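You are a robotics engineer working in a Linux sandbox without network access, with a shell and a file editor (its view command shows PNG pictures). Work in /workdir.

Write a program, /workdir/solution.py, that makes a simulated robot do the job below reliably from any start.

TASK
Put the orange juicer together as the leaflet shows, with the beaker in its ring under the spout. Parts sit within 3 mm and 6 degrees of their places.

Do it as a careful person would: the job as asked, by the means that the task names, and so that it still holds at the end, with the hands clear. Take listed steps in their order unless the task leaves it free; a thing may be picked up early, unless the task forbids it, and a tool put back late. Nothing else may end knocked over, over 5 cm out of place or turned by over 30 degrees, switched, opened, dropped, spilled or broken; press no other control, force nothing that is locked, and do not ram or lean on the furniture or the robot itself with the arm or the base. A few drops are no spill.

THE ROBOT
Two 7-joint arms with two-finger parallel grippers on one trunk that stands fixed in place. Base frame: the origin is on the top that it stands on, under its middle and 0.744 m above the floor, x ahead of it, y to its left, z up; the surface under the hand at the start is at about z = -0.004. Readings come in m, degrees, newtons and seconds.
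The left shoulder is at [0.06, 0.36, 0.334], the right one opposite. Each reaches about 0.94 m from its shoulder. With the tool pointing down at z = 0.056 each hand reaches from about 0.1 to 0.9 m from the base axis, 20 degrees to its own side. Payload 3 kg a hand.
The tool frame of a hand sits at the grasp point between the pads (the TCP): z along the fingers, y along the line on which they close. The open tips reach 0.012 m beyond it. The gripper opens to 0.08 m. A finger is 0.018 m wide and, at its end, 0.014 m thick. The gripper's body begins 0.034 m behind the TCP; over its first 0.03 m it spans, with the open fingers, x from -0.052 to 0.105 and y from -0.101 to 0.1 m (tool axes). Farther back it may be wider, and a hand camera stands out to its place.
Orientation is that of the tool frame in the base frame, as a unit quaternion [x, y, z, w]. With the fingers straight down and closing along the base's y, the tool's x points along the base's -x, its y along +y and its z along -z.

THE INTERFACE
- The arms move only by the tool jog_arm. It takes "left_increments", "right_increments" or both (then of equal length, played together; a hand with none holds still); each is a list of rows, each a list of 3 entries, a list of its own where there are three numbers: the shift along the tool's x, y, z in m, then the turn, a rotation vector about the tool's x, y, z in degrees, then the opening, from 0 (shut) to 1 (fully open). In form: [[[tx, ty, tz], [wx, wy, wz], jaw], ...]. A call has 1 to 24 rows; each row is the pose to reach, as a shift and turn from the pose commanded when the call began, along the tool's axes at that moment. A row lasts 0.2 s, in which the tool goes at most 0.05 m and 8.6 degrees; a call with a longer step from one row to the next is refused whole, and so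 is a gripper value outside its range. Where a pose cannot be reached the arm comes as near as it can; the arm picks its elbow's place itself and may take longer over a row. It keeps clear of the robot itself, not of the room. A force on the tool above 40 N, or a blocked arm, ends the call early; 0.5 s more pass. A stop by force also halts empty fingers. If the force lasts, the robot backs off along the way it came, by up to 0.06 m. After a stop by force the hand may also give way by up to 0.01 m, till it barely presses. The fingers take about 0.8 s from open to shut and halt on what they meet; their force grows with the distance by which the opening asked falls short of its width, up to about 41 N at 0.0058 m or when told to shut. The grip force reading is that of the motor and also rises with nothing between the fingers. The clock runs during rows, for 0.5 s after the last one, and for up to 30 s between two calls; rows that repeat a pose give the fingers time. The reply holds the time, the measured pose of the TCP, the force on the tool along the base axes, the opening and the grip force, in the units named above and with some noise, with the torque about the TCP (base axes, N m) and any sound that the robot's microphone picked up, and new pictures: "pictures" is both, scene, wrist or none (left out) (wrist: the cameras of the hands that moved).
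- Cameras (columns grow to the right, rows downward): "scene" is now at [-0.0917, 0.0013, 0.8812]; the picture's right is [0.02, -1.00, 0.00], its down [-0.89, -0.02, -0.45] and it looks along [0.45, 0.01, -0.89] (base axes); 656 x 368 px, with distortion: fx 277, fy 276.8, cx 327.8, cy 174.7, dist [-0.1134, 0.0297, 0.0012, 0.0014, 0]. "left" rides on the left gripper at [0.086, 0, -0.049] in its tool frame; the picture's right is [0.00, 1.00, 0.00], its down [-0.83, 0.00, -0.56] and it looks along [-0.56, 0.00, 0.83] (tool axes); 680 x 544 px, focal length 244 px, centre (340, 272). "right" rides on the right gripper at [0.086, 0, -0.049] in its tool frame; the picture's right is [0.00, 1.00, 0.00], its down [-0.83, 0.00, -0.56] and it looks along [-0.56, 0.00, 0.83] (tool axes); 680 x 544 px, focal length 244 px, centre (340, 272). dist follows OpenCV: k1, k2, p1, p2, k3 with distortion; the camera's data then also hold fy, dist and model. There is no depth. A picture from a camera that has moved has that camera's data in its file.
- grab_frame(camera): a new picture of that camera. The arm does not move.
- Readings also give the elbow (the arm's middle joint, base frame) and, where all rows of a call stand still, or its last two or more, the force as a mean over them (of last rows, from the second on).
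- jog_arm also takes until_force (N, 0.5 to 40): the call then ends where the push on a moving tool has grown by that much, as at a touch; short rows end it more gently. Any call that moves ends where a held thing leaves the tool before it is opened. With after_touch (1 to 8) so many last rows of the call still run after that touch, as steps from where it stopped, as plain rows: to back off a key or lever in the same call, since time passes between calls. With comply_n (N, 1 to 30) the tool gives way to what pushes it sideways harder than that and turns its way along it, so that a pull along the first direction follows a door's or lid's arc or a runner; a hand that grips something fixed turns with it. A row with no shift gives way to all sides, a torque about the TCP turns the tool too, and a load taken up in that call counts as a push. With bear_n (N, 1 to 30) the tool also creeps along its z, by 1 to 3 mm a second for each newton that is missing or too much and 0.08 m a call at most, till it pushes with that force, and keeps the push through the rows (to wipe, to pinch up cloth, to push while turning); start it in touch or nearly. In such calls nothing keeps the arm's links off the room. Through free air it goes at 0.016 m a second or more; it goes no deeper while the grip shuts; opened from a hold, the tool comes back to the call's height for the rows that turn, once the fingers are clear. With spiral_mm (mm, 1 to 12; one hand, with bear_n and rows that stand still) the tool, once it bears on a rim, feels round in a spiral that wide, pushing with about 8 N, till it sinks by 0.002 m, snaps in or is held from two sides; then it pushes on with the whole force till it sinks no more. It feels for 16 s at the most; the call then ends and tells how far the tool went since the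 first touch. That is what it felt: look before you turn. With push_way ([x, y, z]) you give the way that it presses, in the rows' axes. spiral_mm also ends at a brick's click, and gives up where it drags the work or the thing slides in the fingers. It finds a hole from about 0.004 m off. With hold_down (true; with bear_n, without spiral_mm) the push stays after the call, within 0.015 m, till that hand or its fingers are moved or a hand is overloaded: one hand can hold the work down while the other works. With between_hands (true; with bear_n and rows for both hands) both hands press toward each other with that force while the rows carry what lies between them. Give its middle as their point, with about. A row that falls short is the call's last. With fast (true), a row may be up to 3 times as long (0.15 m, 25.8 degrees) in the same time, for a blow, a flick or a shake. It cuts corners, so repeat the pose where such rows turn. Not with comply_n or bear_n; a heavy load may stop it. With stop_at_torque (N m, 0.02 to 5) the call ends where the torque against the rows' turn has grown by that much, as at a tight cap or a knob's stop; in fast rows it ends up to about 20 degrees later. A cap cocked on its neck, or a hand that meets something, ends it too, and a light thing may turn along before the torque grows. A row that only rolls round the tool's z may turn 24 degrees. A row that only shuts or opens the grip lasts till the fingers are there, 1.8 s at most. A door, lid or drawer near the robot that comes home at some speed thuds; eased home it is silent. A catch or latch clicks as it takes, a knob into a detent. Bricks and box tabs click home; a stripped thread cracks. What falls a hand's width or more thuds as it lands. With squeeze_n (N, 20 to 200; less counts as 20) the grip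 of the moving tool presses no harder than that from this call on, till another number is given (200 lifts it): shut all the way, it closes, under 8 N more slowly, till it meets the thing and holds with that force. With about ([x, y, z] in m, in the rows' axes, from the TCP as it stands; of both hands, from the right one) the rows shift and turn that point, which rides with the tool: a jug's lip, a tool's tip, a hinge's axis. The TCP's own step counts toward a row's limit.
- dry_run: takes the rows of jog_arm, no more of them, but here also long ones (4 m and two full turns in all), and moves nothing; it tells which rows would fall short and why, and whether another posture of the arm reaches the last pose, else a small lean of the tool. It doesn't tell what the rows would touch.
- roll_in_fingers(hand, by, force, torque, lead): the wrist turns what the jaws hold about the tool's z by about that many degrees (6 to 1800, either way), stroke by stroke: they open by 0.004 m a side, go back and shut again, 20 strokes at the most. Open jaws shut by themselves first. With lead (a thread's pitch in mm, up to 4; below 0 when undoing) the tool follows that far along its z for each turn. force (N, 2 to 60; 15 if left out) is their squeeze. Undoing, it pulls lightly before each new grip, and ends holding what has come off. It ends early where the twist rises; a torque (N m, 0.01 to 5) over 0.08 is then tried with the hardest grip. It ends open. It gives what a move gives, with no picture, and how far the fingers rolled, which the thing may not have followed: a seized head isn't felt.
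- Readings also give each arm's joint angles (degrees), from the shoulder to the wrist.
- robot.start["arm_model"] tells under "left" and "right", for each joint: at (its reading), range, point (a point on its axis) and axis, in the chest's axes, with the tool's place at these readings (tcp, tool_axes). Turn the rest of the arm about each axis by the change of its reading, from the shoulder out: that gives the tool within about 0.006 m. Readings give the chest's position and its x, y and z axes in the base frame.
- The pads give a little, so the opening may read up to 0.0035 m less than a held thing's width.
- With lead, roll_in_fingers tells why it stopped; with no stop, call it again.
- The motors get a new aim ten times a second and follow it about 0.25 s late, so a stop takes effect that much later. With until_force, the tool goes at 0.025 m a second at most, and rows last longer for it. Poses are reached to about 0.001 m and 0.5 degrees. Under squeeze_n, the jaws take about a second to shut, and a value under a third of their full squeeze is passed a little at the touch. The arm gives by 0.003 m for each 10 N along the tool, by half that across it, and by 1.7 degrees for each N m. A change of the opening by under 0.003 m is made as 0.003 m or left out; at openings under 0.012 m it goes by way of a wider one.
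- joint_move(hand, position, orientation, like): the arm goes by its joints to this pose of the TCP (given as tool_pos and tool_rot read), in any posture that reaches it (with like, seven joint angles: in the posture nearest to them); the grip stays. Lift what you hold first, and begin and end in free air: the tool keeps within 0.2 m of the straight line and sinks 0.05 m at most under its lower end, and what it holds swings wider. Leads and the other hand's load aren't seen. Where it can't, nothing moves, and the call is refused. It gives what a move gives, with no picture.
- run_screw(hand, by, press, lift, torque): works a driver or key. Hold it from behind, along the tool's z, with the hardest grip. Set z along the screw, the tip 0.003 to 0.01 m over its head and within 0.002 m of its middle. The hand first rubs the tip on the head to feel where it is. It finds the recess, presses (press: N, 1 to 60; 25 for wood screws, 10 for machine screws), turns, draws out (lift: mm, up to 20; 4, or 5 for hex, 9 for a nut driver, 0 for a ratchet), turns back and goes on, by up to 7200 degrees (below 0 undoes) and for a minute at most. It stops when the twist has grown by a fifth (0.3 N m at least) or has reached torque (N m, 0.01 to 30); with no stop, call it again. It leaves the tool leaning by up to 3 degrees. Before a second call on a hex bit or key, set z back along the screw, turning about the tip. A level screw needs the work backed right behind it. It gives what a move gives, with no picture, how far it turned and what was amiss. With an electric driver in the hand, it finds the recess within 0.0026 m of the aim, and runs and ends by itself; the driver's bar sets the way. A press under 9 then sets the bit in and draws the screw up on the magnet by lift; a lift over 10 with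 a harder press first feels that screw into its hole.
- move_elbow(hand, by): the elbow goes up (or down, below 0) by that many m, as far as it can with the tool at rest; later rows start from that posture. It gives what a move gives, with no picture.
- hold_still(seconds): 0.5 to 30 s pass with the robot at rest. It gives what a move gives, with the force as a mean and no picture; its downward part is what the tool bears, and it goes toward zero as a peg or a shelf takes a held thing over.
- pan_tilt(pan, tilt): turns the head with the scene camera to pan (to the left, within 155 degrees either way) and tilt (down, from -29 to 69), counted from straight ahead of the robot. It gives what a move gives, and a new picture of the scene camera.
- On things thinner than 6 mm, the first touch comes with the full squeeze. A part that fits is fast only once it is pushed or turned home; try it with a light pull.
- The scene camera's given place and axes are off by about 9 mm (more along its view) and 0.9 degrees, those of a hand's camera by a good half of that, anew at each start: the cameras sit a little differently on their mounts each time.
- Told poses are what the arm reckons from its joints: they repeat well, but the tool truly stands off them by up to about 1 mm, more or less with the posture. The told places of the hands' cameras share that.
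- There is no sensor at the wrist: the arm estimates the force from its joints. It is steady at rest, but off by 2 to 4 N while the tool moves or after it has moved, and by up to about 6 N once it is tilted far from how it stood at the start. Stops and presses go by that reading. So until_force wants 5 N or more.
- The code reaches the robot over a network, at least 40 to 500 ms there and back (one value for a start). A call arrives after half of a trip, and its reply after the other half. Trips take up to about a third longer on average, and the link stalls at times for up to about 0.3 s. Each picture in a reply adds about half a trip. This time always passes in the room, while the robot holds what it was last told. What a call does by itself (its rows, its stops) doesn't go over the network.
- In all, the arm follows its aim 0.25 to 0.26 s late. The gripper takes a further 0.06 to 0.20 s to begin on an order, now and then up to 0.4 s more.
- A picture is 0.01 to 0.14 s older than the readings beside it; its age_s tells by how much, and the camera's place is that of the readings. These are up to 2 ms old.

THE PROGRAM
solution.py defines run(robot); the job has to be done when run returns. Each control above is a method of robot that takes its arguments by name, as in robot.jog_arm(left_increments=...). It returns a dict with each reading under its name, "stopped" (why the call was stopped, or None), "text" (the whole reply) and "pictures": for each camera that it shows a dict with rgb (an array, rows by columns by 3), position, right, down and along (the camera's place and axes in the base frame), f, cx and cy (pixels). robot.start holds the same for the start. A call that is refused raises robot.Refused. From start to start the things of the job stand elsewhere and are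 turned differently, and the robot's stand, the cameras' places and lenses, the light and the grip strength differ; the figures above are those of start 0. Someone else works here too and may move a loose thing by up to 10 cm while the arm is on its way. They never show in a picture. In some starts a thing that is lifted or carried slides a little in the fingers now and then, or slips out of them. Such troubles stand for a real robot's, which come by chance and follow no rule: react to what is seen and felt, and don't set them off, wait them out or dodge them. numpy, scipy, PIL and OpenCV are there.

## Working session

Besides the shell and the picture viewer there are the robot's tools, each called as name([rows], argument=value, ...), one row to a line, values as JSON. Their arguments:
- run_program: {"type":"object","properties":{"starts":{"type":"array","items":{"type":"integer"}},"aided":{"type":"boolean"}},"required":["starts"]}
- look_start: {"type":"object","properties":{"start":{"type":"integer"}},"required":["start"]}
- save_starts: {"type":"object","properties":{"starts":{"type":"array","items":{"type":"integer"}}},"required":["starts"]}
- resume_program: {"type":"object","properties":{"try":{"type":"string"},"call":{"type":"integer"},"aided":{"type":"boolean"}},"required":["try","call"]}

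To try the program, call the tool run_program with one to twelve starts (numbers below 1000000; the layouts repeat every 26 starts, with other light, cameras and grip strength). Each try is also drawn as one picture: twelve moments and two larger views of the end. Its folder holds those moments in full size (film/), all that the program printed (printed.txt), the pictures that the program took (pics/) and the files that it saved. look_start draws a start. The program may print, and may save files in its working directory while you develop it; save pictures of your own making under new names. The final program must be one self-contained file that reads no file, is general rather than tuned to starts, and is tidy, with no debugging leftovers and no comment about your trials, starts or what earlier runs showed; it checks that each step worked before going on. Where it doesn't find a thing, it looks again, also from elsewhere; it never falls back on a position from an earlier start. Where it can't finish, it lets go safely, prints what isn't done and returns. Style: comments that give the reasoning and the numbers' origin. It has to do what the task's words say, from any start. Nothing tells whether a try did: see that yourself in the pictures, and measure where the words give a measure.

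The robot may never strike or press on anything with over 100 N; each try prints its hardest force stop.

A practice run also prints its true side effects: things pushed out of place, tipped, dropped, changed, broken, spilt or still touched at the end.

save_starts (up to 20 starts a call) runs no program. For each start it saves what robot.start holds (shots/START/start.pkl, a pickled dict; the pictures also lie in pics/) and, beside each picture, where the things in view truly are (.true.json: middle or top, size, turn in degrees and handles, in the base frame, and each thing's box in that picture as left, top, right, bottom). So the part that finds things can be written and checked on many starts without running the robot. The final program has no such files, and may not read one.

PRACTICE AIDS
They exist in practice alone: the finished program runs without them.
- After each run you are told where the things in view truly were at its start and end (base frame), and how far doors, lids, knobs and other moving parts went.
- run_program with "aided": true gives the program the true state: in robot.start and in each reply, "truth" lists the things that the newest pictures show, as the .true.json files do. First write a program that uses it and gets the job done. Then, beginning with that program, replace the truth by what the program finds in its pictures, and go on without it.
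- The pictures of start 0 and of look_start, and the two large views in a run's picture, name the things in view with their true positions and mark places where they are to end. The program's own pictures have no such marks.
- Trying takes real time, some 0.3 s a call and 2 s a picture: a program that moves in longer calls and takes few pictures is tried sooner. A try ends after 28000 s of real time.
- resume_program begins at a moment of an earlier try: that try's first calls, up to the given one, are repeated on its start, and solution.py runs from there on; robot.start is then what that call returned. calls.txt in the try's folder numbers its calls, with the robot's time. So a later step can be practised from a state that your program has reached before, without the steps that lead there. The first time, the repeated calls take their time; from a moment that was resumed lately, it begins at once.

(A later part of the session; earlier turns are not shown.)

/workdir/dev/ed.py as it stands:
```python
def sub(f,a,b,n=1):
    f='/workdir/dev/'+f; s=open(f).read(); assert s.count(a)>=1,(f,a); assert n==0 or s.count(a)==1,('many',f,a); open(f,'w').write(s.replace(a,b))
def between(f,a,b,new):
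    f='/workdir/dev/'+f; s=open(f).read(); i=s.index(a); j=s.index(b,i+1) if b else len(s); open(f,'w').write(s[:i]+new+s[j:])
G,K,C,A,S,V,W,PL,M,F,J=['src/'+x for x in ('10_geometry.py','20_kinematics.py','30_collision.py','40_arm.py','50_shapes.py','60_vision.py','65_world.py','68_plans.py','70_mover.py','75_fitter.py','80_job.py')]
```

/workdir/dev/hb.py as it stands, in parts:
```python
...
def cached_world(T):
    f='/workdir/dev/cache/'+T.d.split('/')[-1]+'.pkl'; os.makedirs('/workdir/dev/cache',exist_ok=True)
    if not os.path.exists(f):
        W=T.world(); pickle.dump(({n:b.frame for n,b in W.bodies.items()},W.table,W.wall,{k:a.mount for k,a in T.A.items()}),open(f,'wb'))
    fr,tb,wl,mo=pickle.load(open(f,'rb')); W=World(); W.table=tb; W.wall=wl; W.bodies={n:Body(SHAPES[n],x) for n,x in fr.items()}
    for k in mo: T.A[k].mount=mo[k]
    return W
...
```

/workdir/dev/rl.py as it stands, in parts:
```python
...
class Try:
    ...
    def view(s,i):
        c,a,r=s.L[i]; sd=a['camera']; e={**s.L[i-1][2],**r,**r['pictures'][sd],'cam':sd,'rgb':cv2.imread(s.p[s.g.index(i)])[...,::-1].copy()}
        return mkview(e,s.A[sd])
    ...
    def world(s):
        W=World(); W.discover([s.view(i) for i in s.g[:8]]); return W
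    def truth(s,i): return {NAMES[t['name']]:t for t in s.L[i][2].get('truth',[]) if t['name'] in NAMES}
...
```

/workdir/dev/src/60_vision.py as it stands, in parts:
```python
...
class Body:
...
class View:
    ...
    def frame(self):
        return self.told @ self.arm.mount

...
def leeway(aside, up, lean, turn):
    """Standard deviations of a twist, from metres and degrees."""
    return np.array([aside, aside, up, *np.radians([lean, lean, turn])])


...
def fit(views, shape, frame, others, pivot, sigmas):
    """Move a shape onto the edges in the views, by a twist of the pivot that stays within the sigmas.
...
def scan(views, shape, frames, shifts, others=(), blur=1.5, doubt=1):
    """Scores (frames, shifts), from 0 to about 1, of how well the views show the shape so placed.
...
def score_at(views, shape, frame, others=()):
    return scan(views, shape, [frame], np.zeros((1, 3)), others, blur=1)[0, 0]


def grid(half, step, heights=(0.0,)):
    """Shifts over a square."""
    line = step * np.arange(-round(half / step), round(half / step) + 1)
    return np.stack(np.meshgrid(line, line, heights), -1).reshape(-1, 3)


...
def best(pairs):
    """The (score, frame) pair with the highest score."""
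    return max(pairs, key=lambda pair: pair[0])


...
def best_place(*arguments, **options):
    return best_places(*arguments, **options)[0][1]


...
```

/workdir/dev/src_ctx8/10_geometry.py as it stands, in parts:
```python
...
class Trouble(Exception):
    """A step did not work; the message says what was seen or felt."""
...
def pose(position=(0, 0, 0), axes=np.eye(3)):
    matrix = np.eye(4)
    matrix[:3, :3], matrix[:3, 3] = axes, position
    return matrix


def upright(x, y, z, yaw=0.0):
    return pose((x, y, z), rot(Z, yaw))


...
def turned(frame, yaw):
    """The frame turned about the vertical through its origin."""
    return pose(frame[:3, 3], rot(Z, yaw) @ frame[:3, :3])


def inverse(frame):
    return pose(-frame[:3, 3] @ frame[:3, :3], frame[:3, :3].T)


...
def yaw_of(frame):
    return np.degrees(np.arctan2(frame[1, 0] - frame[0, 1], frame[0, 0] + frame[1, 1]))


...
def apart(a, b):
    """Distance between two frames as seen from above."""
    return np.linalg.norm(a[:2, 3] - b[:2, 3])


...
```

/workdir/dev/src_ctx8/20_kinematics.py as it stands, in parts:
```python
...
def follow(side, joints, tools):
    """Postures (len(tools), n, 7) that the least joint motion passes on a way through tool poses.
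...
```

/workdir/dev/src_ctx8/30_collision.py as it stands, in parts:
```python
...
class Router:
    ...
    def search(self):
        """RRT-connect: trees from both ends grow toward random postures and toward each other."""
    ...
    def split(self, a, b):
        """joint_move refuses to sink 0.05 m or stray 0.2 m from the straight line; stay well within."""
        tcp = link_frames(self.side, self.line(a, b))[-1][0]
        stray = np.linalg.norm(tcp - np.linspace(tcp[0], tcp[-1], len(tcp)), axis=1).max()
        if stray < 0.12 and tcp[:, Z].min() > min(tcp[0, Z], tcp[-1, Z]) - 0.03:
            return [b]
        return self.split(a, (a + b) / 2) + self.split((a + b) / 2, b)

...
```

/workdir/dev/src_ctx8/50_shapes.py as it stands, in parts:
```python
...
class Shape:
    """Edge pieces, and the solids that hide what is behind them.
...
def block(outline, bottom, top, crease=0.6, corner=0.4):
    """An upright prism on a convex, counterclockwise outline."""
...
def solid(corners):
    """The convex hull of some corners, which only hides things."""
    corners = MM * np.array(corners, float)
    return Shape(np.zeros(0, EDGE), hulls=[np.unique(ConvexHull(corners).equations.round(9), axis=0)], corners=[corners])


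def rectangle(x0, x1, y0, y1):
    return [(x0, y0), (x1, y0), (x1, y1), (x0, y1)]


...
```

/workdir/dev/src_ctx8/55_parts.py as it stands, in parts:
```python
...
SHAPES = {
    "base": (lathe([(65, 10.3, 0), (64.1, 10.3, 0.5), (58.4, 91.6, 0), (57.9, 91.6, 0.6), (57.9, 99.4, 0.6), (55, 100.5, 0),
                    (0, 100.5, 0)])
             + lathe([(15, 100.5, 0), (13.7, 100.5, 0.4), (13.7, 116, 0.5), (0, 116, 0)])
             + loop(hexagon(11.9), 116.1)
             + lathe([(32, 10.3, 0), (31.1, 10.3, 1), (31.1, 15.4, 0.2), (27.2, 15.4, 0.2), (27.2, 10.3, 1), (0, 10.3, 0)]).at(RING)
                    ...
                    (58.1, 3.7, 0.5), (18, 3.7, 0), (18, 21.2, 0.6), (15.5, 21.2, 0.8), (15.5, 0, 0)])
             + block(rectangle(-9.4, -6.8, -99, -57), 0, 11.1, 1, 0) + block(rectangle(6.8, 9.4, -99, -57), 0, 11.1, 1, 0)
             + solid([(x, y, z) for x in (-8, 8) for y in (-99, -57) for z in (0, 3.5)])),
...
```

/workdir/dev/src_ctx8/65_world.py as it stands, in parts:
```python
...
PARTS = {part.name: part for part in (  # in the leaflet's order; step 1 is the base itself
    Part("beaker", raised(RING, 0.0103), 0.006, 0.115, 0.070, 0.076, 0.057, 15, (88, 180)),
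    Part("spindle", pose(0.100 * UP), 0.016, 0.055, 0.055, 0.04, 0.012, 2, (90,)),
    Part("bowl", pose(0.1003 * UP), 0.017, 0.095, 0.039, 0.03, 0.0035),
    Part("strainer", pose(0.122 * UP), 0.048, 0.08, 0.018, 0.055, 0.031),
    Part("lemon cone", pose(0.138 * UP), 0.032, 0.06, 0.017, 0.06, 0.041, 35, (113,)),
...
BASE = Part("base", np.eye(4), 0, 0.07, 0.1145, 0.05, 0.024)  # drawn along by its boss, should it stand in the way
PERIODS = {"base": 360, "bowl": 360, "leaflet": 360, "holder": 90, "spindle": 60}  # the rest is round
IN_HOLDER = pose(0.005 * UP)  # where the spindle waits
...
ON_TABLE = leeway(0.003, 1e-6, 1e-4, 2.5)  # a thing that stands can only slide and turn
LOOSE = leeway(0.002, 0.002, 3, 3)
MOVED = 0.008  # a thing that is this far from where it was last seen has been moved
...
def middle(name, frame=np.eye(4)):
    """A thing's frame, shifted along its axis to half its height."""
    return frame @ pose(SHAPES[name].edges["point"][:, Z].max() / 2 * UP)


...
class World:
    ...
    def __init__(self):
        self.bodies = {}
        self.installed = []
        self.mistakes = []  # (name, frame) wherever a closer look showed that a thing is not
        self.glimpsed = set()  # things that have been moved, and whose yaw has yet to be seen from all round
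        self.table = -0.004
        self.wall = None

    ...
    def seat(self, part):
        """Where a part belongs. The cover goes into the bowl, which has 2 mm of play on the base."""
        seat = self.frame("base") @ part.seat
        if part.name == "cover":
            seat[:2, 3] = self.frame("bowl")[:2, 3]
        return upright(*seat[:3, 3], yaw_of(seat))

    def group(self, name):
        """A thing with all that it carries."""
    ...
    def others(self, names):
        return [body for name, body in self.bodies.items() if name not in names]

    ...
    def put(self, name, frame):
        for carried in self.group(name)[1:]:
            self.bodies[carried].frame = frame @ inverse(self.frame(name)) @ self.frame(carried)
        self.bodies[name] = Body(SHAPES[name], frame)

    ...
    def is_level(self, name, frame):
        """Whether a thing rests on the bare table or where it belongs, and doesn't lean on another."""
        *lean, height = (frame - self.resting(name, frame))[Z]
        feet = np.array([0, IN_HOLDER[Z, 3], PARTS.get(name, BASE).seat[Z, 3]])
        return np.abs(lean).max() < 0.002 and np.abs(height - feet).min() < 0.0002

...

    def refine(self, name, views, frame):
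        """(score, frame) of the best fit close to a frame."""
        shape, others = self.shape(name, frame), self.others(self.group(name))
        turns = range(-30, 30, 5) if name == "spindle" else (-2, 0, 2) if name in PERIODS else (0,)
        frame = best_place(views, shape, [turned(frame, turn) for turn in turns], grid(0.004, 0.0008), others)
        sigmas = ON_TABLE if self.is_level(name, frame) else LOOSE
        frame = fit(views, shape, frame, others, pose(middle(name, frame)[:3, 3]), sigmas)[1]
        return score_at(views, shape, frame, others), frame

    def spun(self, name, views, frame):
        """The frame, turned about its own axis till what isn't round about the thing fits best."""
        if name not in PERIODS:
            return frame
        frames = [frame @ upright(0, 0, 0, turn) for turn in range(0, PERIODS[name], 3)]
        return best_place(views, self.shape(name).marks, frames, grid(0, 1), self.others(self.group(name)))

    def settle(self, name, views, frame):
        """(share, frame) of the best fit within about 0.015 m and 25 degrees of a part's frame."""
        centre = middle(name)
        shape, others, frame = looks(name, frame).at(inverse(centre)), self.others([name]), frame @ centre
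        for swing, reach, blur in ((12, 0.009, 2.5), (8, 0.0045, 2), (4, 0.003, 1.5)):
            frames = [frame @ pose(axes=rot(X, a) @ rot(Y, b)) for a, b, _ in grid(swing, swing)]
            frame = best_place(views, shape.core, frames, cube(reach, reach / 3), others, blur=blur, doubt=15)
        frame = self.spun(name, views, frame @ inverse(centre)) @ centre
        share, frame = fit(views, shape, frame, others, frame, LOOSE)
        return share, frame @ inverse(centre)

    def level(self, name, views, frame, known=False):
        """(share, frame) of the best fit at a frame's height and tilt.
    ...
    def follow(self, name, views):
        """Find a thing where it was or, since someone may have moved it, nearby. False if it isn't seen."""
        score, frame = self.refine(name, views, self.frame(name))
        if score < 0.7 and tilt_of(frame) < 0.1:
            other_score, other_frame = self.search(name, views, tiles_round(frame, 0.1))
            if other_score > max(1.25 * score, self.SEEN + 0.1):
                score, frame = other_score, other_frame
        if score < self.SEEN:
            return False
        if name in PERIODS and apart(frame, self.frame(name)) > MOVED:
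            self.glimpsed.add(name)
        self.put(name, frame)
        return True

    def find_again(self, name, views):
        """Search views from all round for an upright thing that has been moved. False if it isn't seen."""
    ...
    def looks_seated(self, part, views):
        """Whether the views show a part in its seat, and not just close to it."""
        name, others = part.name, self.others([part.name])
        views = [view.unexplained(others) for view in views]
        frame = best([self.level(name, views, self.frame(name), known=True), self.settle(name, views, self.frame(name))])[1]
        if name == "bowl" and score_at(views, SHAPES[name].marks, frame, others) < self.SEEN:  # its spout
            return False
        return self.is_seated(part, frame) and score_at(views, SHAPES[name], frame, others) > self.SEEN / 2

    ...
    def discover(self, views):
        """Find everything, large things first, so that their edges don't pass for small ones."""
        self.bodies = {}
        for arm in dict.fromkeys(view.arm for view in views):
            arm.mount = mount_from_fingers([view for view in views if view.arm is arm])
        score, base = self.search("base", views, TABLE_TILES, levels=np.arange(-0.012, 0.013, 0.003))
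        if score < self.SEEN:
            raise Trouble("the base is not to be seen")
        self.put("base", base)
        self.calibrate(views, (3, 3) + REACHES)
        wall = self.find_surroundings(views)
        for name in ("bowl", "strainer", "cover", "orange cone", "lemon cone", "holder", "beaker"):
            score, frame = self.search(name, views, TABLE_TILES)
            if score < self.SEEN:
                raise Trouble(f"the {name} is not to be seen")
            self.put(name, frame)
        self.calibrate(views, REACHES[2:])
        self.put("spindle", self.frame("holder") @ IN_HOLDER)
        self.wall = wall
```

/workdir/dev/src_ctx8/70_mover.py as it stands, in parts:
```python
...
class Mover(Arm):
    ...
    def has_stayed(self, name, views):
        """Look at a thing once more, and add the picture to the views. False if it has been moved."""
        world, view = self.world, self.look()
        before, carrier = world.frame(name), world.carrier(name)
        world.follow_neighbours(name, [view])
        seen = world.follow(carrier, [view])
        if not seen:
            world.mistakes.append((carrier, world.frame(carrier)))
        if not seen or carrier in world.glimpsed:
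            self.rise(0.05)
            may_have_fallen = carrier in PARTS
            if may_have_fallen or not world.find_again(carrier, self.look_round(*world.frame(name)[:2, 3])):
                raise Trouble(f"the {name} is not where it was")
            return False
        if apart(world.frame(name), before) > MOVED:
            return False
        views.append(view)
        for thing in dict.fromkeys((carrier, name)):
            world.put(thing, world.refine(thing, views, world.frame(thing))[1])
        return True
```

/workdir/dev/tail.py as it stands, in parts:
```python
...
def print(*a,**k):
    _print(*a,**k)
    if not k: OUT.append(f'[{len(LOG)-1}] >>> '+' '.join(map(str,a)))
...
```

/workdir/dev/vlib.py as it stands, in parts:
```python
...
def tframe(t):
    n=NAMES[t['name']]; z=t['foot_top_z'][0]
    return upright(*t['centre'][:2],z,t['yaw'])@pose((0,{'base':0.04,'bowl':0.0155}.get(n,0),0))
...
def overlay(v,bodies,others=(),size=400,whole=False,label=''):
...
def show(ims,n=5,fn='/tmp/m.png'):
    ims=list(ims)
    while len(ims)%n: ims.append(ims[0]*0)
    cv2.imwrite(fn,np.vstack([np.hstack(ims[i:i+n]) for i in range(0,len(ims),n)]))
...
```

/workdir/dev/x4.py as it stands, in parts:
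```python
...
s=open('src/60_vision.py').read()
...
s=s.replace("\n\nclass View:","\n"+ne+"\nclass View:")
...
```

```bash
cd /workdir/dev; grep -h "^      bowl\|follow bowl" ../runs/03[01]*/dev.txt | grep -o "^      bowl\|follow bowl\|yaw [-0-9.]*" | paste - - | awk '{k=$1; v=$NF; a[k]=a[k]" "v} END{for(k in a) print k, a[k]}'; grep -h "^      base" ../runs/03[012]*/dev.txt | grep -c "tilt 0.[1-9]"; cat > y1.py <<'EOF'
from hb import *
T=Try('032_start203'); W=cached_world(T)
f=W.frame('bowl'); print(yaw_of(f))
for lab,V in (('survey',[T.view(i) for i in T.g[:8]]),('119',[T.view(119)]),('123',[T.view(123)]),('127',[T.view(127)])):
    g=fit(V,SHAPES['bowl'].core,f,W.others(['bowl']),f,ON_TABLE)[1]
    ys=np.arange(-176,-150,1.); fr=[upright(*g[:3,3],y) for y in ys]
    print(lab,g[:3,3]*1000); 
    for b in (1,1.5): print((100*scan(V,SHAPES['bowl'].marks,fr,grid(0,1),W.others(['bowl']),blur=b)[:,0]).round().astype(int))
    if lab=='119': g0=g
print(ys)
show([overlay(T.view(i),[Body(SHAPES['bowl'].marks,upright(*g0[:3,3],y))],size=500) for i in (119,123) for y in (-164,-157)],2)
EOF
OMP_NUM_THREADS=1 python3 y1.py
```

```text
follow  -0.2 -0.4 -0.2 0.0 -0.0 -0.2 3.4 0.3 0.1 -0.6 -0.7 -0.5 -2.2 -0.3 -0.1 0.4 -1.2 0.5 93.1 93.3 95.2 -0.2 -0.1 1.5 -2.2 -0.5 -0.5 -0.1 -0.1 -0.4 0.4 0.4 0.4 0.0 0.1 0.2 0.5 -1.2 -1.1 0.4 -1.4 -0.0 -1.8 -0.3 -1.5 0.3 1.5 -0.2 -0.4 0.2 0.4 0.6 0.1 -1.4 0.3 1.1 -0.4 -0.3 -0.2 -0.1 -3.4 -0.2 -0.4 -3.2 0.2 0.4 0.0 1.1 1.0 -0.6 -2.2 -0.2 -0.2 0.5 0.6 0.7 0.5 -1.1 0.7
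bowl  2.2 0.2 0.8 0.7 -0.2 90.6 -0.7 0.9 -1.8 -1.5 3.4 0.7 -0.2 3.6 0.5 0.4 2.4 3.3 3.5 1.1 -1.1 -0.1 -0.2 1.4
18
-161.35069061727097
survey [276.62 380.98  -1.53]
[ -8 -10 -14 -15 -15 -14 -10  -6  -1   1   2   3   3   1  -2  -4  -8 -11 -13 -13 -11  -9  -8  -6  -5  -9]
[-13 -13 -16 -17 -17 -16 -13  -9  -5  -2  -1   0  -1  -2  -6  -8 -11 -13 -14 -14 -13 -11 -11  -9  -8 -13]
119 [275.36 379.42  -1.53]
[17 16 18 22 22 24 23 25 28 37 46 55 43 18  6  6 14 13 13 15 18 27 25 16  9 10]
[19 19 22 26 26 27 27 29 33 42 53 60 48 24  9 10 16 16 15 18 21 29 28 19 12 11]
123 [275.93 380.26  -1.53]
[21 27 32 31 31 24 25 19 21 33 41 50 45 45 22 14 10 17 18 12  8 12 23 16 12 10]
[24 30 36 37 36 29 29 23 25 38 48 55 52 47 27 18 14 20 21 13 10 14 26 19 14 12]
127 [276.4  380.45  -1.53]
[ 19  14  11   2   2  -1   4  14  26  30  36  31  31  23   3   2  -6  -6 -11 -14 -11  -9   2  13  10  12]
[ 22  18  13   4   3   0   7  17  30  35  41  36  36  24   6   2  -5  -7 -11 -14 -12 -11   3  13  12  13]
[-176. -175. -174. -173. -172. -171. -170. -169. -168. -167. -166. -165. -164. -163. -162. -161. -160. -159. -158. -157. -156. -155. -154. -153. -152. -151.]
```

View /tmp/m.png

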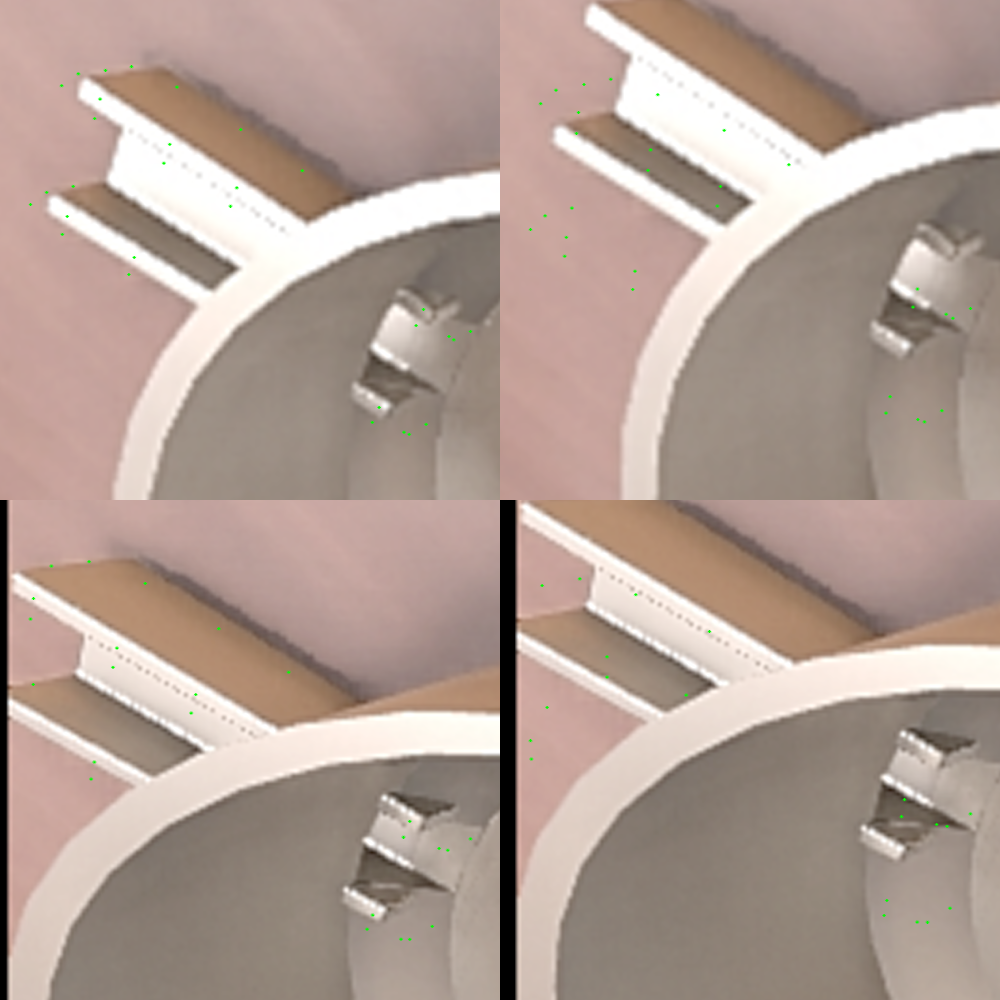

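```bash
cd /workdir/dev; cat > y2.py <<'EOF'
from hb import *
T=Try('032_start203'); W=cached_world(T)
f=W.frame('bowl'); V=[T.view(i) for i in T.g[:8]]
ys=np.arange(-180,180,3.); fr=[upright(*f[:3,3],y) for y in ys]
print((100*scan(V,SHAPES['bowl'].marks,fr,grid(0,1),W.others(['bowl']))[:,0]).round().astype(int))
for v in V: print((100*scan([v],SHAPES['bowl'].marks,fr[:12],grid(0,1),W.others(['bowl']))[:,0]).round().astype(int))
show([overlay(v,[Body(SHAPES['bowl'],upright(*f[:3,3],-164))],size=350) for v in V],4)
EOF
OMP_NUM_THREADS=1 python3 y2.py
```

```text
[ -9 -12 -15 -12  -2   0  -7 -14 -11  -8 -14 -16 -19 -23 -22 -21 -20 -19 -16 -15 -18 -14 -16 -16 -15 -16 -18 -16 -16 -14 -14 -15 -14 -12 -12 -11 -12 -12 -12 -10 -10 -10 -10 -14 -16 -15 -15 -18 -20
 -20 -23 -23 -24 -26 -27 -29 -32 -34 -33 -34 -32 -36 -36 -41 -43 -37 -37 -38 -39 -40 -40 -38 -38 -39 -37 -34 -34 -34 -34 -35 -35 -36 -36 -36 -35 -33 -33 -32 -30 -30 -30 -31 -30 -27 -24 -24 -22 -20
 -18 -16 -16 -17 -17 -15 -13 -15 -19 -19 -18 -22 -23 -21 -20 -19 -21 -18 -19 -16 -15 -12]
[-16 -18 -22 -22 -21 -20 -20 -21 -20 -19 -22 -25]
[  6  -4 -14  -8   5   8  -5 -19 -21 -15 -28 -30]
[0 0 0 0 0 0 0 0 0 0 0 0]
[-12 -11  -9  -1  14  12  -4 -14  -7   1  -3  -7]
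[0 0 0 0 0 0 0 0 0 0 0 0]
[0 0 0 0 0 0 0 0 0 0 0 0]
[-15 -14 -15 -18 -12  -7  -3  -2  -3  -2   1   1]
[ 0  0  1  3  5  1  6  7 10  8  5  0]
```

View /tmp/m.png

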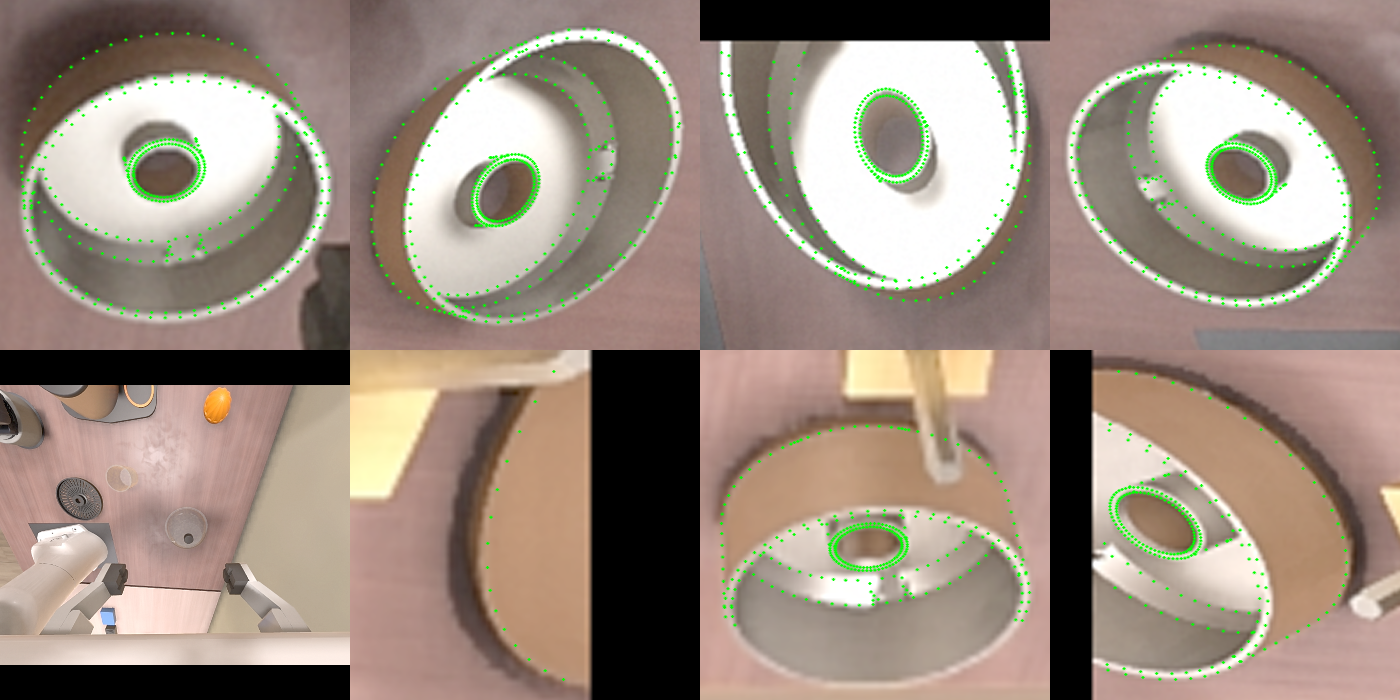

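```bash
cd /workdir/dev; cat > y3.py <<'EOF'
from hb import *
def bowl_cases(pat='0(29|3[01])'):
    for d in sorted(glob.glob('/workdir/runs/*')):
        if not re.search('/'+pat,d): continue
        I=[int(i) for i in re.findall(r'\[(\d+)\]    follow bowl 1 True',open(d+'/dev.txt').read())]
        T=Try(d.split('/')[-1])
        if len(T.g)!=len(T.p): continue
        for k in range(len(I)-2):
            if I[k+1]-I[k]==4 and I[k+2]-I[k+1]==4 and 'bowl' in T.truth(I[k]):
                yield T,I[k:k+3],tframe(T.truth(I[k])['bowl']); break
if __name__=='__main__':
    ims=[]
    for T,I,f in list(bowl_cases('031'))[:6]:
        for i in I[:2]:
            v=T.view(i); g=fit([v],SHAPES['bowl'].core,f,(),f,leeway(.003,.002,1e-4,1e-4))[1]
            ims.append(overlay(v,[Body(SHAPES['bowl'].marks,g)],size=380))
    show(ims,4)
EOF
OMP_NUM_THREADS=1 python3 y3.py
```

```text
(no output)
```

View /tmp/m.png

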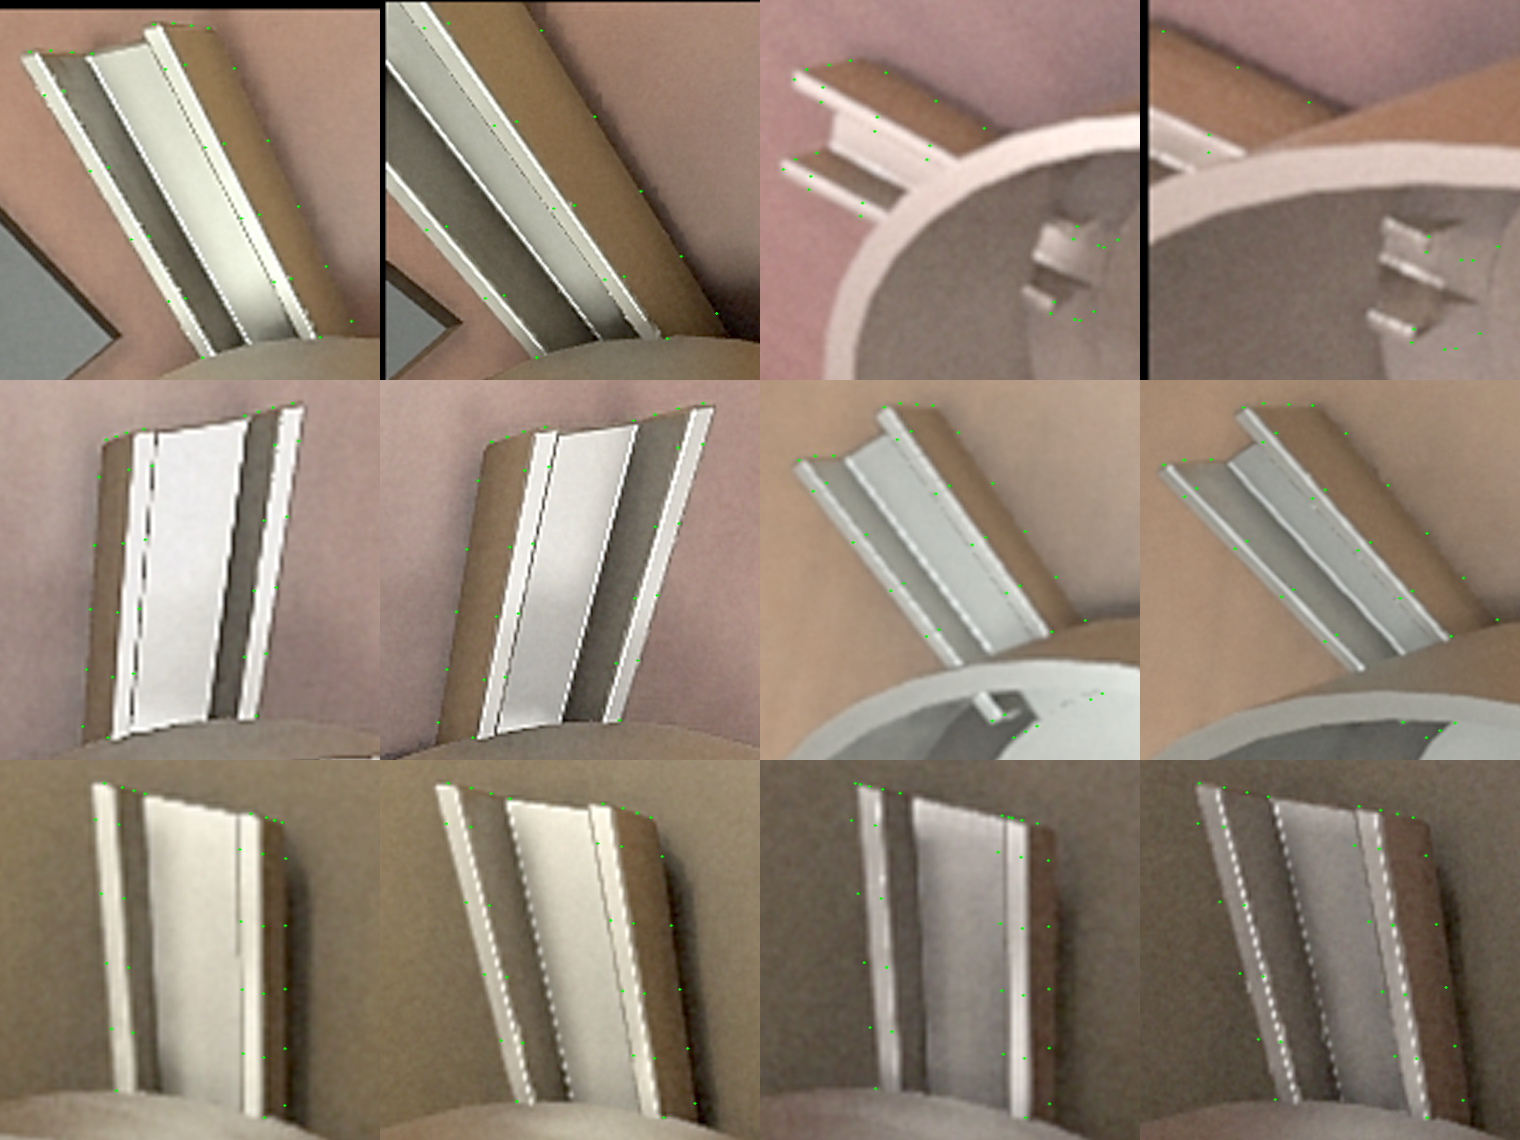

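```bash
cd /workdir/dev; cat > /tmp/e.py <<'EOF'
from ed import *
sub(W,'''        sigmas = ON_TABLE if self.is_level(name, frame) else LOOSE
''','''        sigmas = LOOSE if name in PARTS and not self.is_level(name, frame) else ON_TABLE
''')
sub(W,'''        """Whether a thing rests on the bare table or where it belongs, and doesn't lean on another."""''','''        """Whether a part rests on the bare table or where it belongs, and doesn't lean on another."""''')
sub(W,"IN_HOLDER[Z, 3], PARTS.get(name, BASE).seat[Z, 3]]","IN_HOLDER[Z, 3], PARTS[name].seat[Z, 3]]")
EOF
PYTHONPATH=. python3 /tmp/e.py; cat > y4.py <<'EOF'
from y3 import *
D=[]
for T,I,f in bowl_cases():
    for i in list(I)+T.g[:4]:
        if 'bowl' not in T.truth(i): continue
        v=T.view(i); f=tframe(T.truth(i)['bowl']); g=fit([v],SHAPES['bowl'].core,f,(),f,leeway(.003,.002,1e-4,1e-4))[1]; D.append((v,g))
print(len(D))
body=SHAPES['bowl'].core; body=Shape(body.edges,body.profiles,[],body.corners[:1])
def mk(xo=9.4,xi=6.8,yo=99,yi=57,zt=11.1,zb=0):
    return body+block(rectangle(-xo,-xi,-yo,-yi),zb,zt,1,0)+block(rectangle(xi,xo,-yo,-yi),zb,zt,1,0)+solid([(x,y,z) for x in (-8,8) for y in (-99,-57) for z in (0,3.5)])
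def sc(s): return np.mean([score_at([v],s.marks,g) for v,g in D])
for k,vals in dict(yi=(57,59,60,61,62,63),xo=(8.8,9.1,9.4,9.7),xi=(6.5,6.8,7.1,7.4),zt=(10.5,11.1,11.7,12.3),zb=(0,.7,1.4),yo=(98,99,100)).items():
    print(k,[(x,round(sc(mk(**{'yi':61,k:x})),3)) for x in vals],flush=True)
EOF
OMP_NUM_THREADS=1 python3 y4.py | sed 's/np.float64//g'
```

```text
161
yi [(57, (0.403)), (59, (0.427)), (60, (0.421)), (61, (0.422)), (62, (0.414)), (63, (0.42))]
xo [(8.8, (0.416)), (9.1, (0.423)), (9.4, (0.422)), (9.7, (0.411))]
xi [(6.5, (0.415)), (6.8, (0.422)), (7.1, (0.426)), (7.4, (0.428))]
zt [(10.5, (0.418)), (11.1, (0.422)), (11.7, (0.415)), (12.3, (0.392))]
zb [(0, (0.422)), (0.7, (0.421)), (1.4, (0.419))]
yo [(98, (0.391)), (99, (0.422)), (100, (0.39))]
```

```bash
cd /workdir/dev; cat > /tmp/e.py <<'EOF'
from ed import *
sub(S,"block(rectangle(-9.4, -6.8, -99, -57), 0, 11.1, 1, 0) + block(rectangle(6.8, 9.4, -99, -57), 0, 11.1, 1, 0)","block(rectangle(-9.3, -7.1, -99, -60), 0, 11.1, 1, 0) + block(rectangle(7.1, 9.3, -99, -60), 0, 11.1, 1, 0)")
EOF
PYTHONPATH=. python3 /tmp/e.py; cat > y5.py <<'EOF'
from y3 import *
ys=np.arange(-180,180,1.5)
for T,I,f in bowl_cases():
    W=cached_world(T); V=[T.view(i) for i in I]; out=[]
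    for n in (1,3):
        g=fit(V[:n],SHAPES['bowl'].core,upright(*f[:2,3],W.table,yaw_of(f)),(),f,ON_TABLE)[1]; g=upright(*g[:3,3],yaw_of(f))
        s=scan(V[:n],SHAPES['bowl'].marks,[turned(g,y) for y in ys],grid(0,1))[:,0]; y=ys[s.argmax()]
        h=fit(V[:n],SHAPES['bowl'],turned(g,y),(),g,ON_TABLE)[1]
        out.append(f"{y:6.1f} fit {yaw_of(inverse(f)@h):5.1f} s {s[abs(ys)<3].max():.2f}/{s[abs(ys)>=5].max():.2f} at {score_at(V[:n],SHAPES['bowl'].marks,h):.2f}")
    gr=inverse(f)@V[2].tool
    print(T.d[-12:],' | '.join(out),f"gyx {gr[Y,X]:.2f} b {np.degrees(np.arctan2(gr[X,3],gr[Y,3])):.0f}",flush=True)
EOF
rm -rf cache; OMP_NUM_THREADS=1 timeout 570 python3 y5.py
```

```text
030_start134    1.5 fit   0.4 s 0.62/0.34 at 0.65 |    1.5 fit   1.1 s 0.60/0.34 at 0.53 gyx -0.99 b 83
030_start142    3.0 fit   2.6 s 0.56/0.24 at 0.53 |    3.0 fit   3.3 s 0.46/0.29 at 0.43 gyx -0.99 b 83
030_start143    1.5 fit   0.4 s 0.76/0.39 at 0.73 |    0.0 fit   0.2 s 0.79/0.42 at 0.78 gyx -0.99 b 82
030_start144    0.0 fit  -0.4 s 0.64/0.34 at 0.69 |   -1.5 fit  -0.8 s 0.55/0.29 at 0.66 gyx -0.93 b -112
030_start145    0.0 fit  -0.2 s 0.55/0.16 at 0.54 |    0.0 fit  -0.1 s 0.58/0.14 at 0.57 gyx -0.80 b -127
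030_start146    6.0 fit   4.8 s 0.06/0.11 at 0.07 |    6.0 fit   5.2 s 0.12/0.18 at 0.15 gyx -0.07 b 4
030_start147    0.0 fit   0.6 s 0.73/0.40 at 0.67 |    0.0 fit   0.7 s 0.67/0.31 at 0.65 gyx -0.80 b -128
030_start148    0.0 fit  -0.3 s 0.76/0.34 at 0.76 |    0.0 fit  -0.1 s 0.81/0.28 at 0.79 gyx -0.80 b -127
030_start149    0.0 fit   0.3 s 0.66/0.24 at 0.73 |    0.0 fit   0.3 s 0.57/0.18 at 0.77 gyx -0.79 b -128
030_start150    0.0 fit   0.1 s 0.81/0.20 at 0.76 |    0.0 fit   0.2 s 0.81/0.18 at 0.80 gyx -0.93 b -112
030_start155   -1.5 fit  -1.7 s 0.71/0.31 at 0.64 |   -1.5 fit  -1.6 s 0.61/0.26 at 0.51 gyx -0.93 b -111
031_start136    1.5 fit   1.3 s 0.39/0.27 at 0.41 |    1.5 fit   1.3 s 0.41/0.26 at 0.36 gyx -0.98 b -83
031_start151    0.0 fit  -0.3 s 0.56/0.29 at 0.53 |   -1.5 fit  -0.3 s 0.42/0.22 at 0.38 gyx -0.61 b -37
031_start152    0.0 fit  -0.1 s 0.72/0.31 at 0.68 |    0.0 fit  -0.3 s 0.78/0.28 at 0.76 gyx -0.99 b 97
031_start153   -1.5 fit  -1.2 s 0.67/0.33 at 0.62 |   -1.5 fit  -1.3 s 0.62/0.33 at 0.54 gyx -0.93 b -68
031_start154    0.0 fit   0.2 s 0.71/0.36 at 0.67 |   -1.5 fit  -1.1 s 0.57/0.31 at 0.53 gyx -0.99 b -96Traceback (most recent call last):
  File "/tmp/e.py", line 2, in <module>
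    sub(S,"block(rectangle(-9.4, -6.8, -99, -57), 0, 11.1, 1, 0) + block(rectangle(6.8, 9.4, -99, -57), 0, 11.1, 1, 0)","block(rectangle(-9.3, -7.1, -99, -60), 0, 11.1, 1, 0) + block(rectangle(7.1, 9.3, -99, -60), 0, 11.1, 1, 0)")
    ~~~^^^^^^^^^^^^^^^^^^^^^^^^^^^^^^^^^^^^^^^^^^^^^^^^^^^^^^^^^^^^^^^^^^^^^^^^^^^^^^^^^^^^^^^^^^^^^^^^^^^^^^^^^^^^^^^^^^^^^^^^^^^^^^^^^^^^^^^^^^^^^^^^^^^^^^^^^^^^^^^^^^^^^^^^^^^^^^^^^^^^^^^^^^^^^^^^^^^^^^^^^^^^^^^^^^^^^^^^^^^^^^^
  File "/workdir/dev/ed.py", line 2, in sub
    f='/workdir/dev/'+f; s=open(f).read(); assert s.count(a)>=1,(f,a); assert n==0 or s.count(a)==1,('many',f,a); open(f,'w').write(s.replace(a,b))
                                                  ^^^^^^^^^^^^^
AssertionError: ('/workdir/dev/src/50_shapes.py', 'block(rectangle(-9.4, -6.8, -99, -57), 0, 11.1, 1, 0) + block(rectangle(6.8, 9.4, -99, -57), 0, 11.1, 1, 0)')
```

```bash
cd /workdir/dev; echo "PA='src/55_parts.py'" >> ed.py; cat > /tmp/e.py <<'EOF'
from ed import *
sub(PA,"block(rectangle(-9.4, -6.8, -99, -57), 0, 11.1, 1, 0) + block(rectangle(6.8, 9.4, -99, -57), 0, 11.1, 1, 0)","block(rectangle(-9.3, -7.1, -99, -60), 0, 11.1, 1, 0) + block(rectangle(7.1, 9.3, -99, -60), 0, 11.1, 1, 0)")
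between(W,'    def refine(self','    def settle(','''    def refine(self, name, views, frame):
        """(score, frame) of the best fit close to a frame.

        Only the spout tells the bowl's yaw. So that yaw is taken afresh where the views show the
        spout, and left alone where they don't.
        """
        shape, others, yaw = self.shape(name, frame), self.others(self.group(name)), yaw_of(frame)
        turns = range(-30, 30, 5) if name == "spindle" else (-2, 0, 2) if name in PERIODS else (0,)
        frame = best_place(views, shape, [turned(frame, turn) for turn in turns], grid(0.004, 0.0008), others)
        if name == "bowl":
            frame = self.spun(name, views, frame)
        sigmas = LOOSE if name in PARTS and not self.is_level(name, frame) else ON_TABLE
        frame = fit(views, shape, frame, others, pose(middle(name, frame)[:3, 3]), sigmas)[1]
        if name == "bowl" and not self.shows_spout(views, frame):
            frame = frame @ upright(0, 0, 0, yaw - yaw_of(frame))
        return score_at(views, shape, frame, others), frame

    def spun(self, name, views, frame):
        """The frame, turned about its own axis till what isn't round about the thing fits best."""
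        if name not in PERIODS:
            return frame
        frames = [frame @ upright(0, 0, 0, turn) for turn in range(0, PERIODS[name], 2)]
        return best_place(views, self.shape(name).marks, frames, grid(0, 1), self.others(self.group(name)))

    def shows_spout(self, views, bowl):
        return score_at(views, SHAPES["bowl"].marks, bowl, self.others(["bowl"])) > self.SEEN + 0.05

''')
sub(W,'''            self.glimpsed.add(name)
        self.put(name, frame)
''','''            self.glimpsed.add(name)
        if name == "bowl" and self.shows_spout(views, frame):
            self.glimpsed.discard(name)
        self.put(name, frame)
''')
sub(W,'''        if name == "bowl" and score_at(views, SHAPES[name].marks, frame, others) < self.SEEN:  # its spout
''','''        if name == "bowl" and not self.shows_spout(views, frame):
''')
sub(W,'''        self.glimpsed = set()  # things that have been moved, and whose yaw has yet to be seen from all round
''','''        self.glimpsed = {"bowl"}  # things whose yaw has yet to be plainly seen
''')
sub(W,'''        self.put("spindle", self.frame("holder") @ IN_HOLDER)
''','''        self.follow("bowl", views)
        self.put("spindle", self.frame("holder") @ IN_HOLDER)
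''')
sub(M,'''        if apart(world.frame(name), before) > MOVED:
            return False
''','''        change = inverse(before) @ world.frame(name)
        if apart(world.frame(name), before) > MOVED or (name == "bowl" and abs(yaw_of(change)) > 10):
            return False
''')
sub(M,'''raise Trouble(f"the {name} is not where it was")''','''raise Trouble(f"the {name} is not plainly seen where it was")''')
EOF
PYTHONPATH=. python3 /tmp/e.py; rm -rf cache; cat > y6.py <<'EOF'
from y3 import *
for k,(T,I,f) in enumerate(list(bowl_cases())+[(Try('032_start203'),[119,123,127],upright(.2763,.380,0,-164))]):
    if k%2!=int(sys.argv[1]): continue
    t0=time.process_time(); W=T.world(); t1=time.process_time(); V=[T.view(i) for i in I]; out=[]; e=lambda:round(float(yaw_of(inverse(f)@W.frame('bowl'))),1)
    out=[round((W.table-f[2,3])*1000,1),e(),len(W.glimpsed),'|']
    for n in range(3):
        r=W.follow('bowl',[V[n]]); out+=[r,e(),len(W.glimpsed)]
        W.put('bowl',W.refine('bowl',V[:n+1],W.frame('bowl'))[1]); out+=[e(),'|']
    print(T.d[-12:],*out,f'{t1-t0:.0f}s {time.process_time()-t1:.1f}s',flush=True)
EOF
export OMP_NUM_THREADS=1; (timeout 570 python3 y6.py 0 >/tmp/a.txt 2>&1 &  timeout 570 python3 y6.py 1 >/tmp/b.txt 2>&1; wait); cat /tmp/a.txt /tmp/b.txt
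```

```text
030_start134 3.9 -0.1 1 | True -1.1 0 -1.1 | True -1.0 0 1.2 | True 1.2 0 1.4 | 54s 6.1s
030_start143 -0.3 1.1 1 | True 0.4 0 0.4 | True 0.3 0 0.3 | True 0.0 0 0.2 | 43s 2.3s
030_start145 -0.4 -0.2 0 | True -0.4 0 -0.4 | True -0.3 0 -0.3 | True -0.0 0 -0.2 | 41s 3.3s
030_start147 -4.6 -0.1 0 | True 0.0 0 -2.0 | False -2.0 0 0.3 | False 0.3 0 3.1 | 48s 5.7s
030_start149 3.6 0.5 0 | True -0.1 0 0.1 | True -0.2 0 -0.3 | True 1.3 0 -0.6 | 38s 5.5s
030_start155 -1.3 0.3 0 | True -1.0 0 0.7 | False 0.7 0 0.9 | True -1.0 0 0.7 | 39s 5.5s
031_start151 -0.3 2.1 1 | True -0.3 0 -0.3 | True -0.2 0 -0.3 | True -0.3 0 -0.4 | 40s 2.2s
031_start153 2.0 -0.8 0 | True 0.8 0 0.8 | True 0.8 0 0.7 | True 0.7 0 0.7 | 42s 6.1s
031_start156 0.0 -14.7 1 | True -0.5 0 -0.5 | True -0.4 0 -0.4 | True -0.4 0 -0.4 | 41s 5.8s
031_start159 -4.7 -0.2 0 | True -0.1 0 -0.1 | True -0.2 0 -0.1 | True -0.2 0 -0.2 | 40s 3.4s
Traceback (most recent call last):
  File "/workdir/dev/y6.py", line 4, in <module>
    t0=time.process_time(); W=T.world(); t1=time.process_time(); V=[T.view(i) for i in I]; out=[]; e=lambda:round(float(yaw_of(inverse(f)@W.frame('bowl'))),1)
                              ~~~~~~~^^
  File "/workdir/dev/rl.py", line 18, in world
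    W=World(); W.discover([s.view(i) for i in s.g[:8]]); return W
               ~~~~~~~~~~^^^^^^^^^^^^^^^^^^^^^^^^^^^^^^
  File "src", line 1453, in discover
vlib.Trouble: the cover is not to be seen
030_start142 -3.7 0.6 0 | True 1.0 0 -0.6 | True -0.6 0 3.7 | False 3.7 0 0.2 | 44s 6.4s
030_start144 3.6 -0.2 0 | True -0.3 0 -0.2 | True 0.6 0 0.7 | True 1.0 0 0.8 | 42s 6.1s
030_start146 -1.7 -41.5 1 | True -41.5 1 -41.5 | True -41.5 1 -41.5 | True -41.5 1 -41.5 | 41s 4.4s
030_start148 -0.7 0.4 1 | True -0.4 0 -0.4 | True -0.4 0 -0.1 | True 0.1 0 -0.1 | 39s 4.5s
030_start150 -0.8 -0.2 0 | True 0.1 0 0.1 | True 0.1 0 0.1 | True 0.2 0 0.2 | 39s 2.2s
031_start136 2.8 -2.0 1 | True -0.8 0 1.0 | True 1.0 0 -0.8 | True -148.8 0 -148.8 | 48s 5.5s
031_start152 -0.3 -0.1 0 | True -0.1 0 -0.1 | True -0.2 0 -0.1 | True -0.4 0 -0.2 | 49s 3.4s
031_start154 -6.4 -4.6 1 | True 0.1 0 0.2 | True 0.6 0 0.5 | True 1.1 0 -0.7 | 42s 6.0s
031_start157 0.1 2.9 1 | True -0.1 0 -0.1 | True -0.0 0 -0.2 | True 0.3 0 -0.1 | 41s 2.2s
031_start164 3.6 0.3 0 | True 1.6 0 1.6 | True -0.2 0 -0.3 | False -0.3 0 2.7 | 41s 5.9s
031_start171 -3.7 -1.1 0 | True -0.4 0 -0.4 | True -0.7 0 -0.9 | True -0.9 0 -0.9 | 41s 6.0s
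```

```bash
cd /workdir/dev; grep "^      base" ../runs/03[01]*/dev.txt | cut -c9-90; grep -h -A0 "array" ../runs/031_start154/dev.txt | head -1
```

```text
030_start134/dev.txt:      base err [ 0.4 -0.2  0. ] yaw 0.1 
030_start142/dev.txt:      base err [0.9 0.1 0.4] yaw -0.1 
030_start143/dev.txt:      base err [-0.2 -0.4 -0.1] yaw -0.1 
030_start144/dev.txt:      base err [-0.2 -1.   0.3] yaw -0.7 tilt 0.4/0 
030_start145/dev.txt:      base err [ 0.2  0.8 -0.3] yaw -0.2 tilt 0.3/0 
030_start146/dev.txt:      base err [ 1.8  1.2 -1.2] yaw -0.1 tilt 1.1/0 
030_start147/dev.txt:      base err [ 0.  -1.2  0.4] yaw -0.8 
030_start148/dev.txt:      base err [-2.3 -0.2  0.8] yaw 0.6 tilt 1.2/0 
030_start149/dev.txt:      base err [-0.5  0.2  0.5] yaw 0.5 
030_start150/dev.txt:      base err [-1.2 -0.9 -1. ] yaw 0.1 tilt 0.3/0 
030_start151/dev.txt:      base err [ 0.1  0.6 -0.1] yaw -0.2 tilt 0.5/0 
030_start155/dev.txt:      base err [-0.5  0.1 -0.2] yaw -0.1 
031_start136/dev.txt:      base err [-0.3  0.9  0. ] yaw -0.2 
031_start151/dev.txt:      base err [ 0.   0.3 -0.1] yaw -0.1 tilt 0.5/0 
031_start152/dev.txt:      base err [ 0.5  0.6 -0.3] yaw 0.2 
031_start153/dev.txt:      base err [-1.7  0.4 -0.9] yaw 0.7 tilt 0.5/0 
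031_start154/dev.txt:      base err [-0.7 -0.5 -0.1] yaw -0.4 
031_start156/dev.txt:      base err [-0.6 -0.3  0.2] yaw 0.1 
031_start157/dev.txt:      base err [-0.2  0.1  0.2] yaw 0.3 tilt 0.6/0 
031_start159/dev.txt:      base err [-1.7 -0.5  0.8] yaw -0.2 tilt 0.3/0 
031_start164/dev.txt:      base err [ 0.1 -0.6  0.1] yaw -0.1 tilt 0.6/0 
031_start167/dev.txt:      base err [ 0.5 -0.3  0.1] yaw -0.2 tilt 0.6/0 
031_start171/dev.txt:      base err [-0.3  0.2 -0.5] yaw -0.2 tilt 0.2/0 
031_start181/dev.txt:      base err [1.3 1.9 0.1] yaw -0.4 
      spindle err [-1.  -0.8 -0.1] yaw 29.9 [array([-1.3,  3.3, -4.6, -0. , -0.1,  0.1]), array([  8. ,   2.3, -10.3,   0.1,   0.5,  -0.3])]
```

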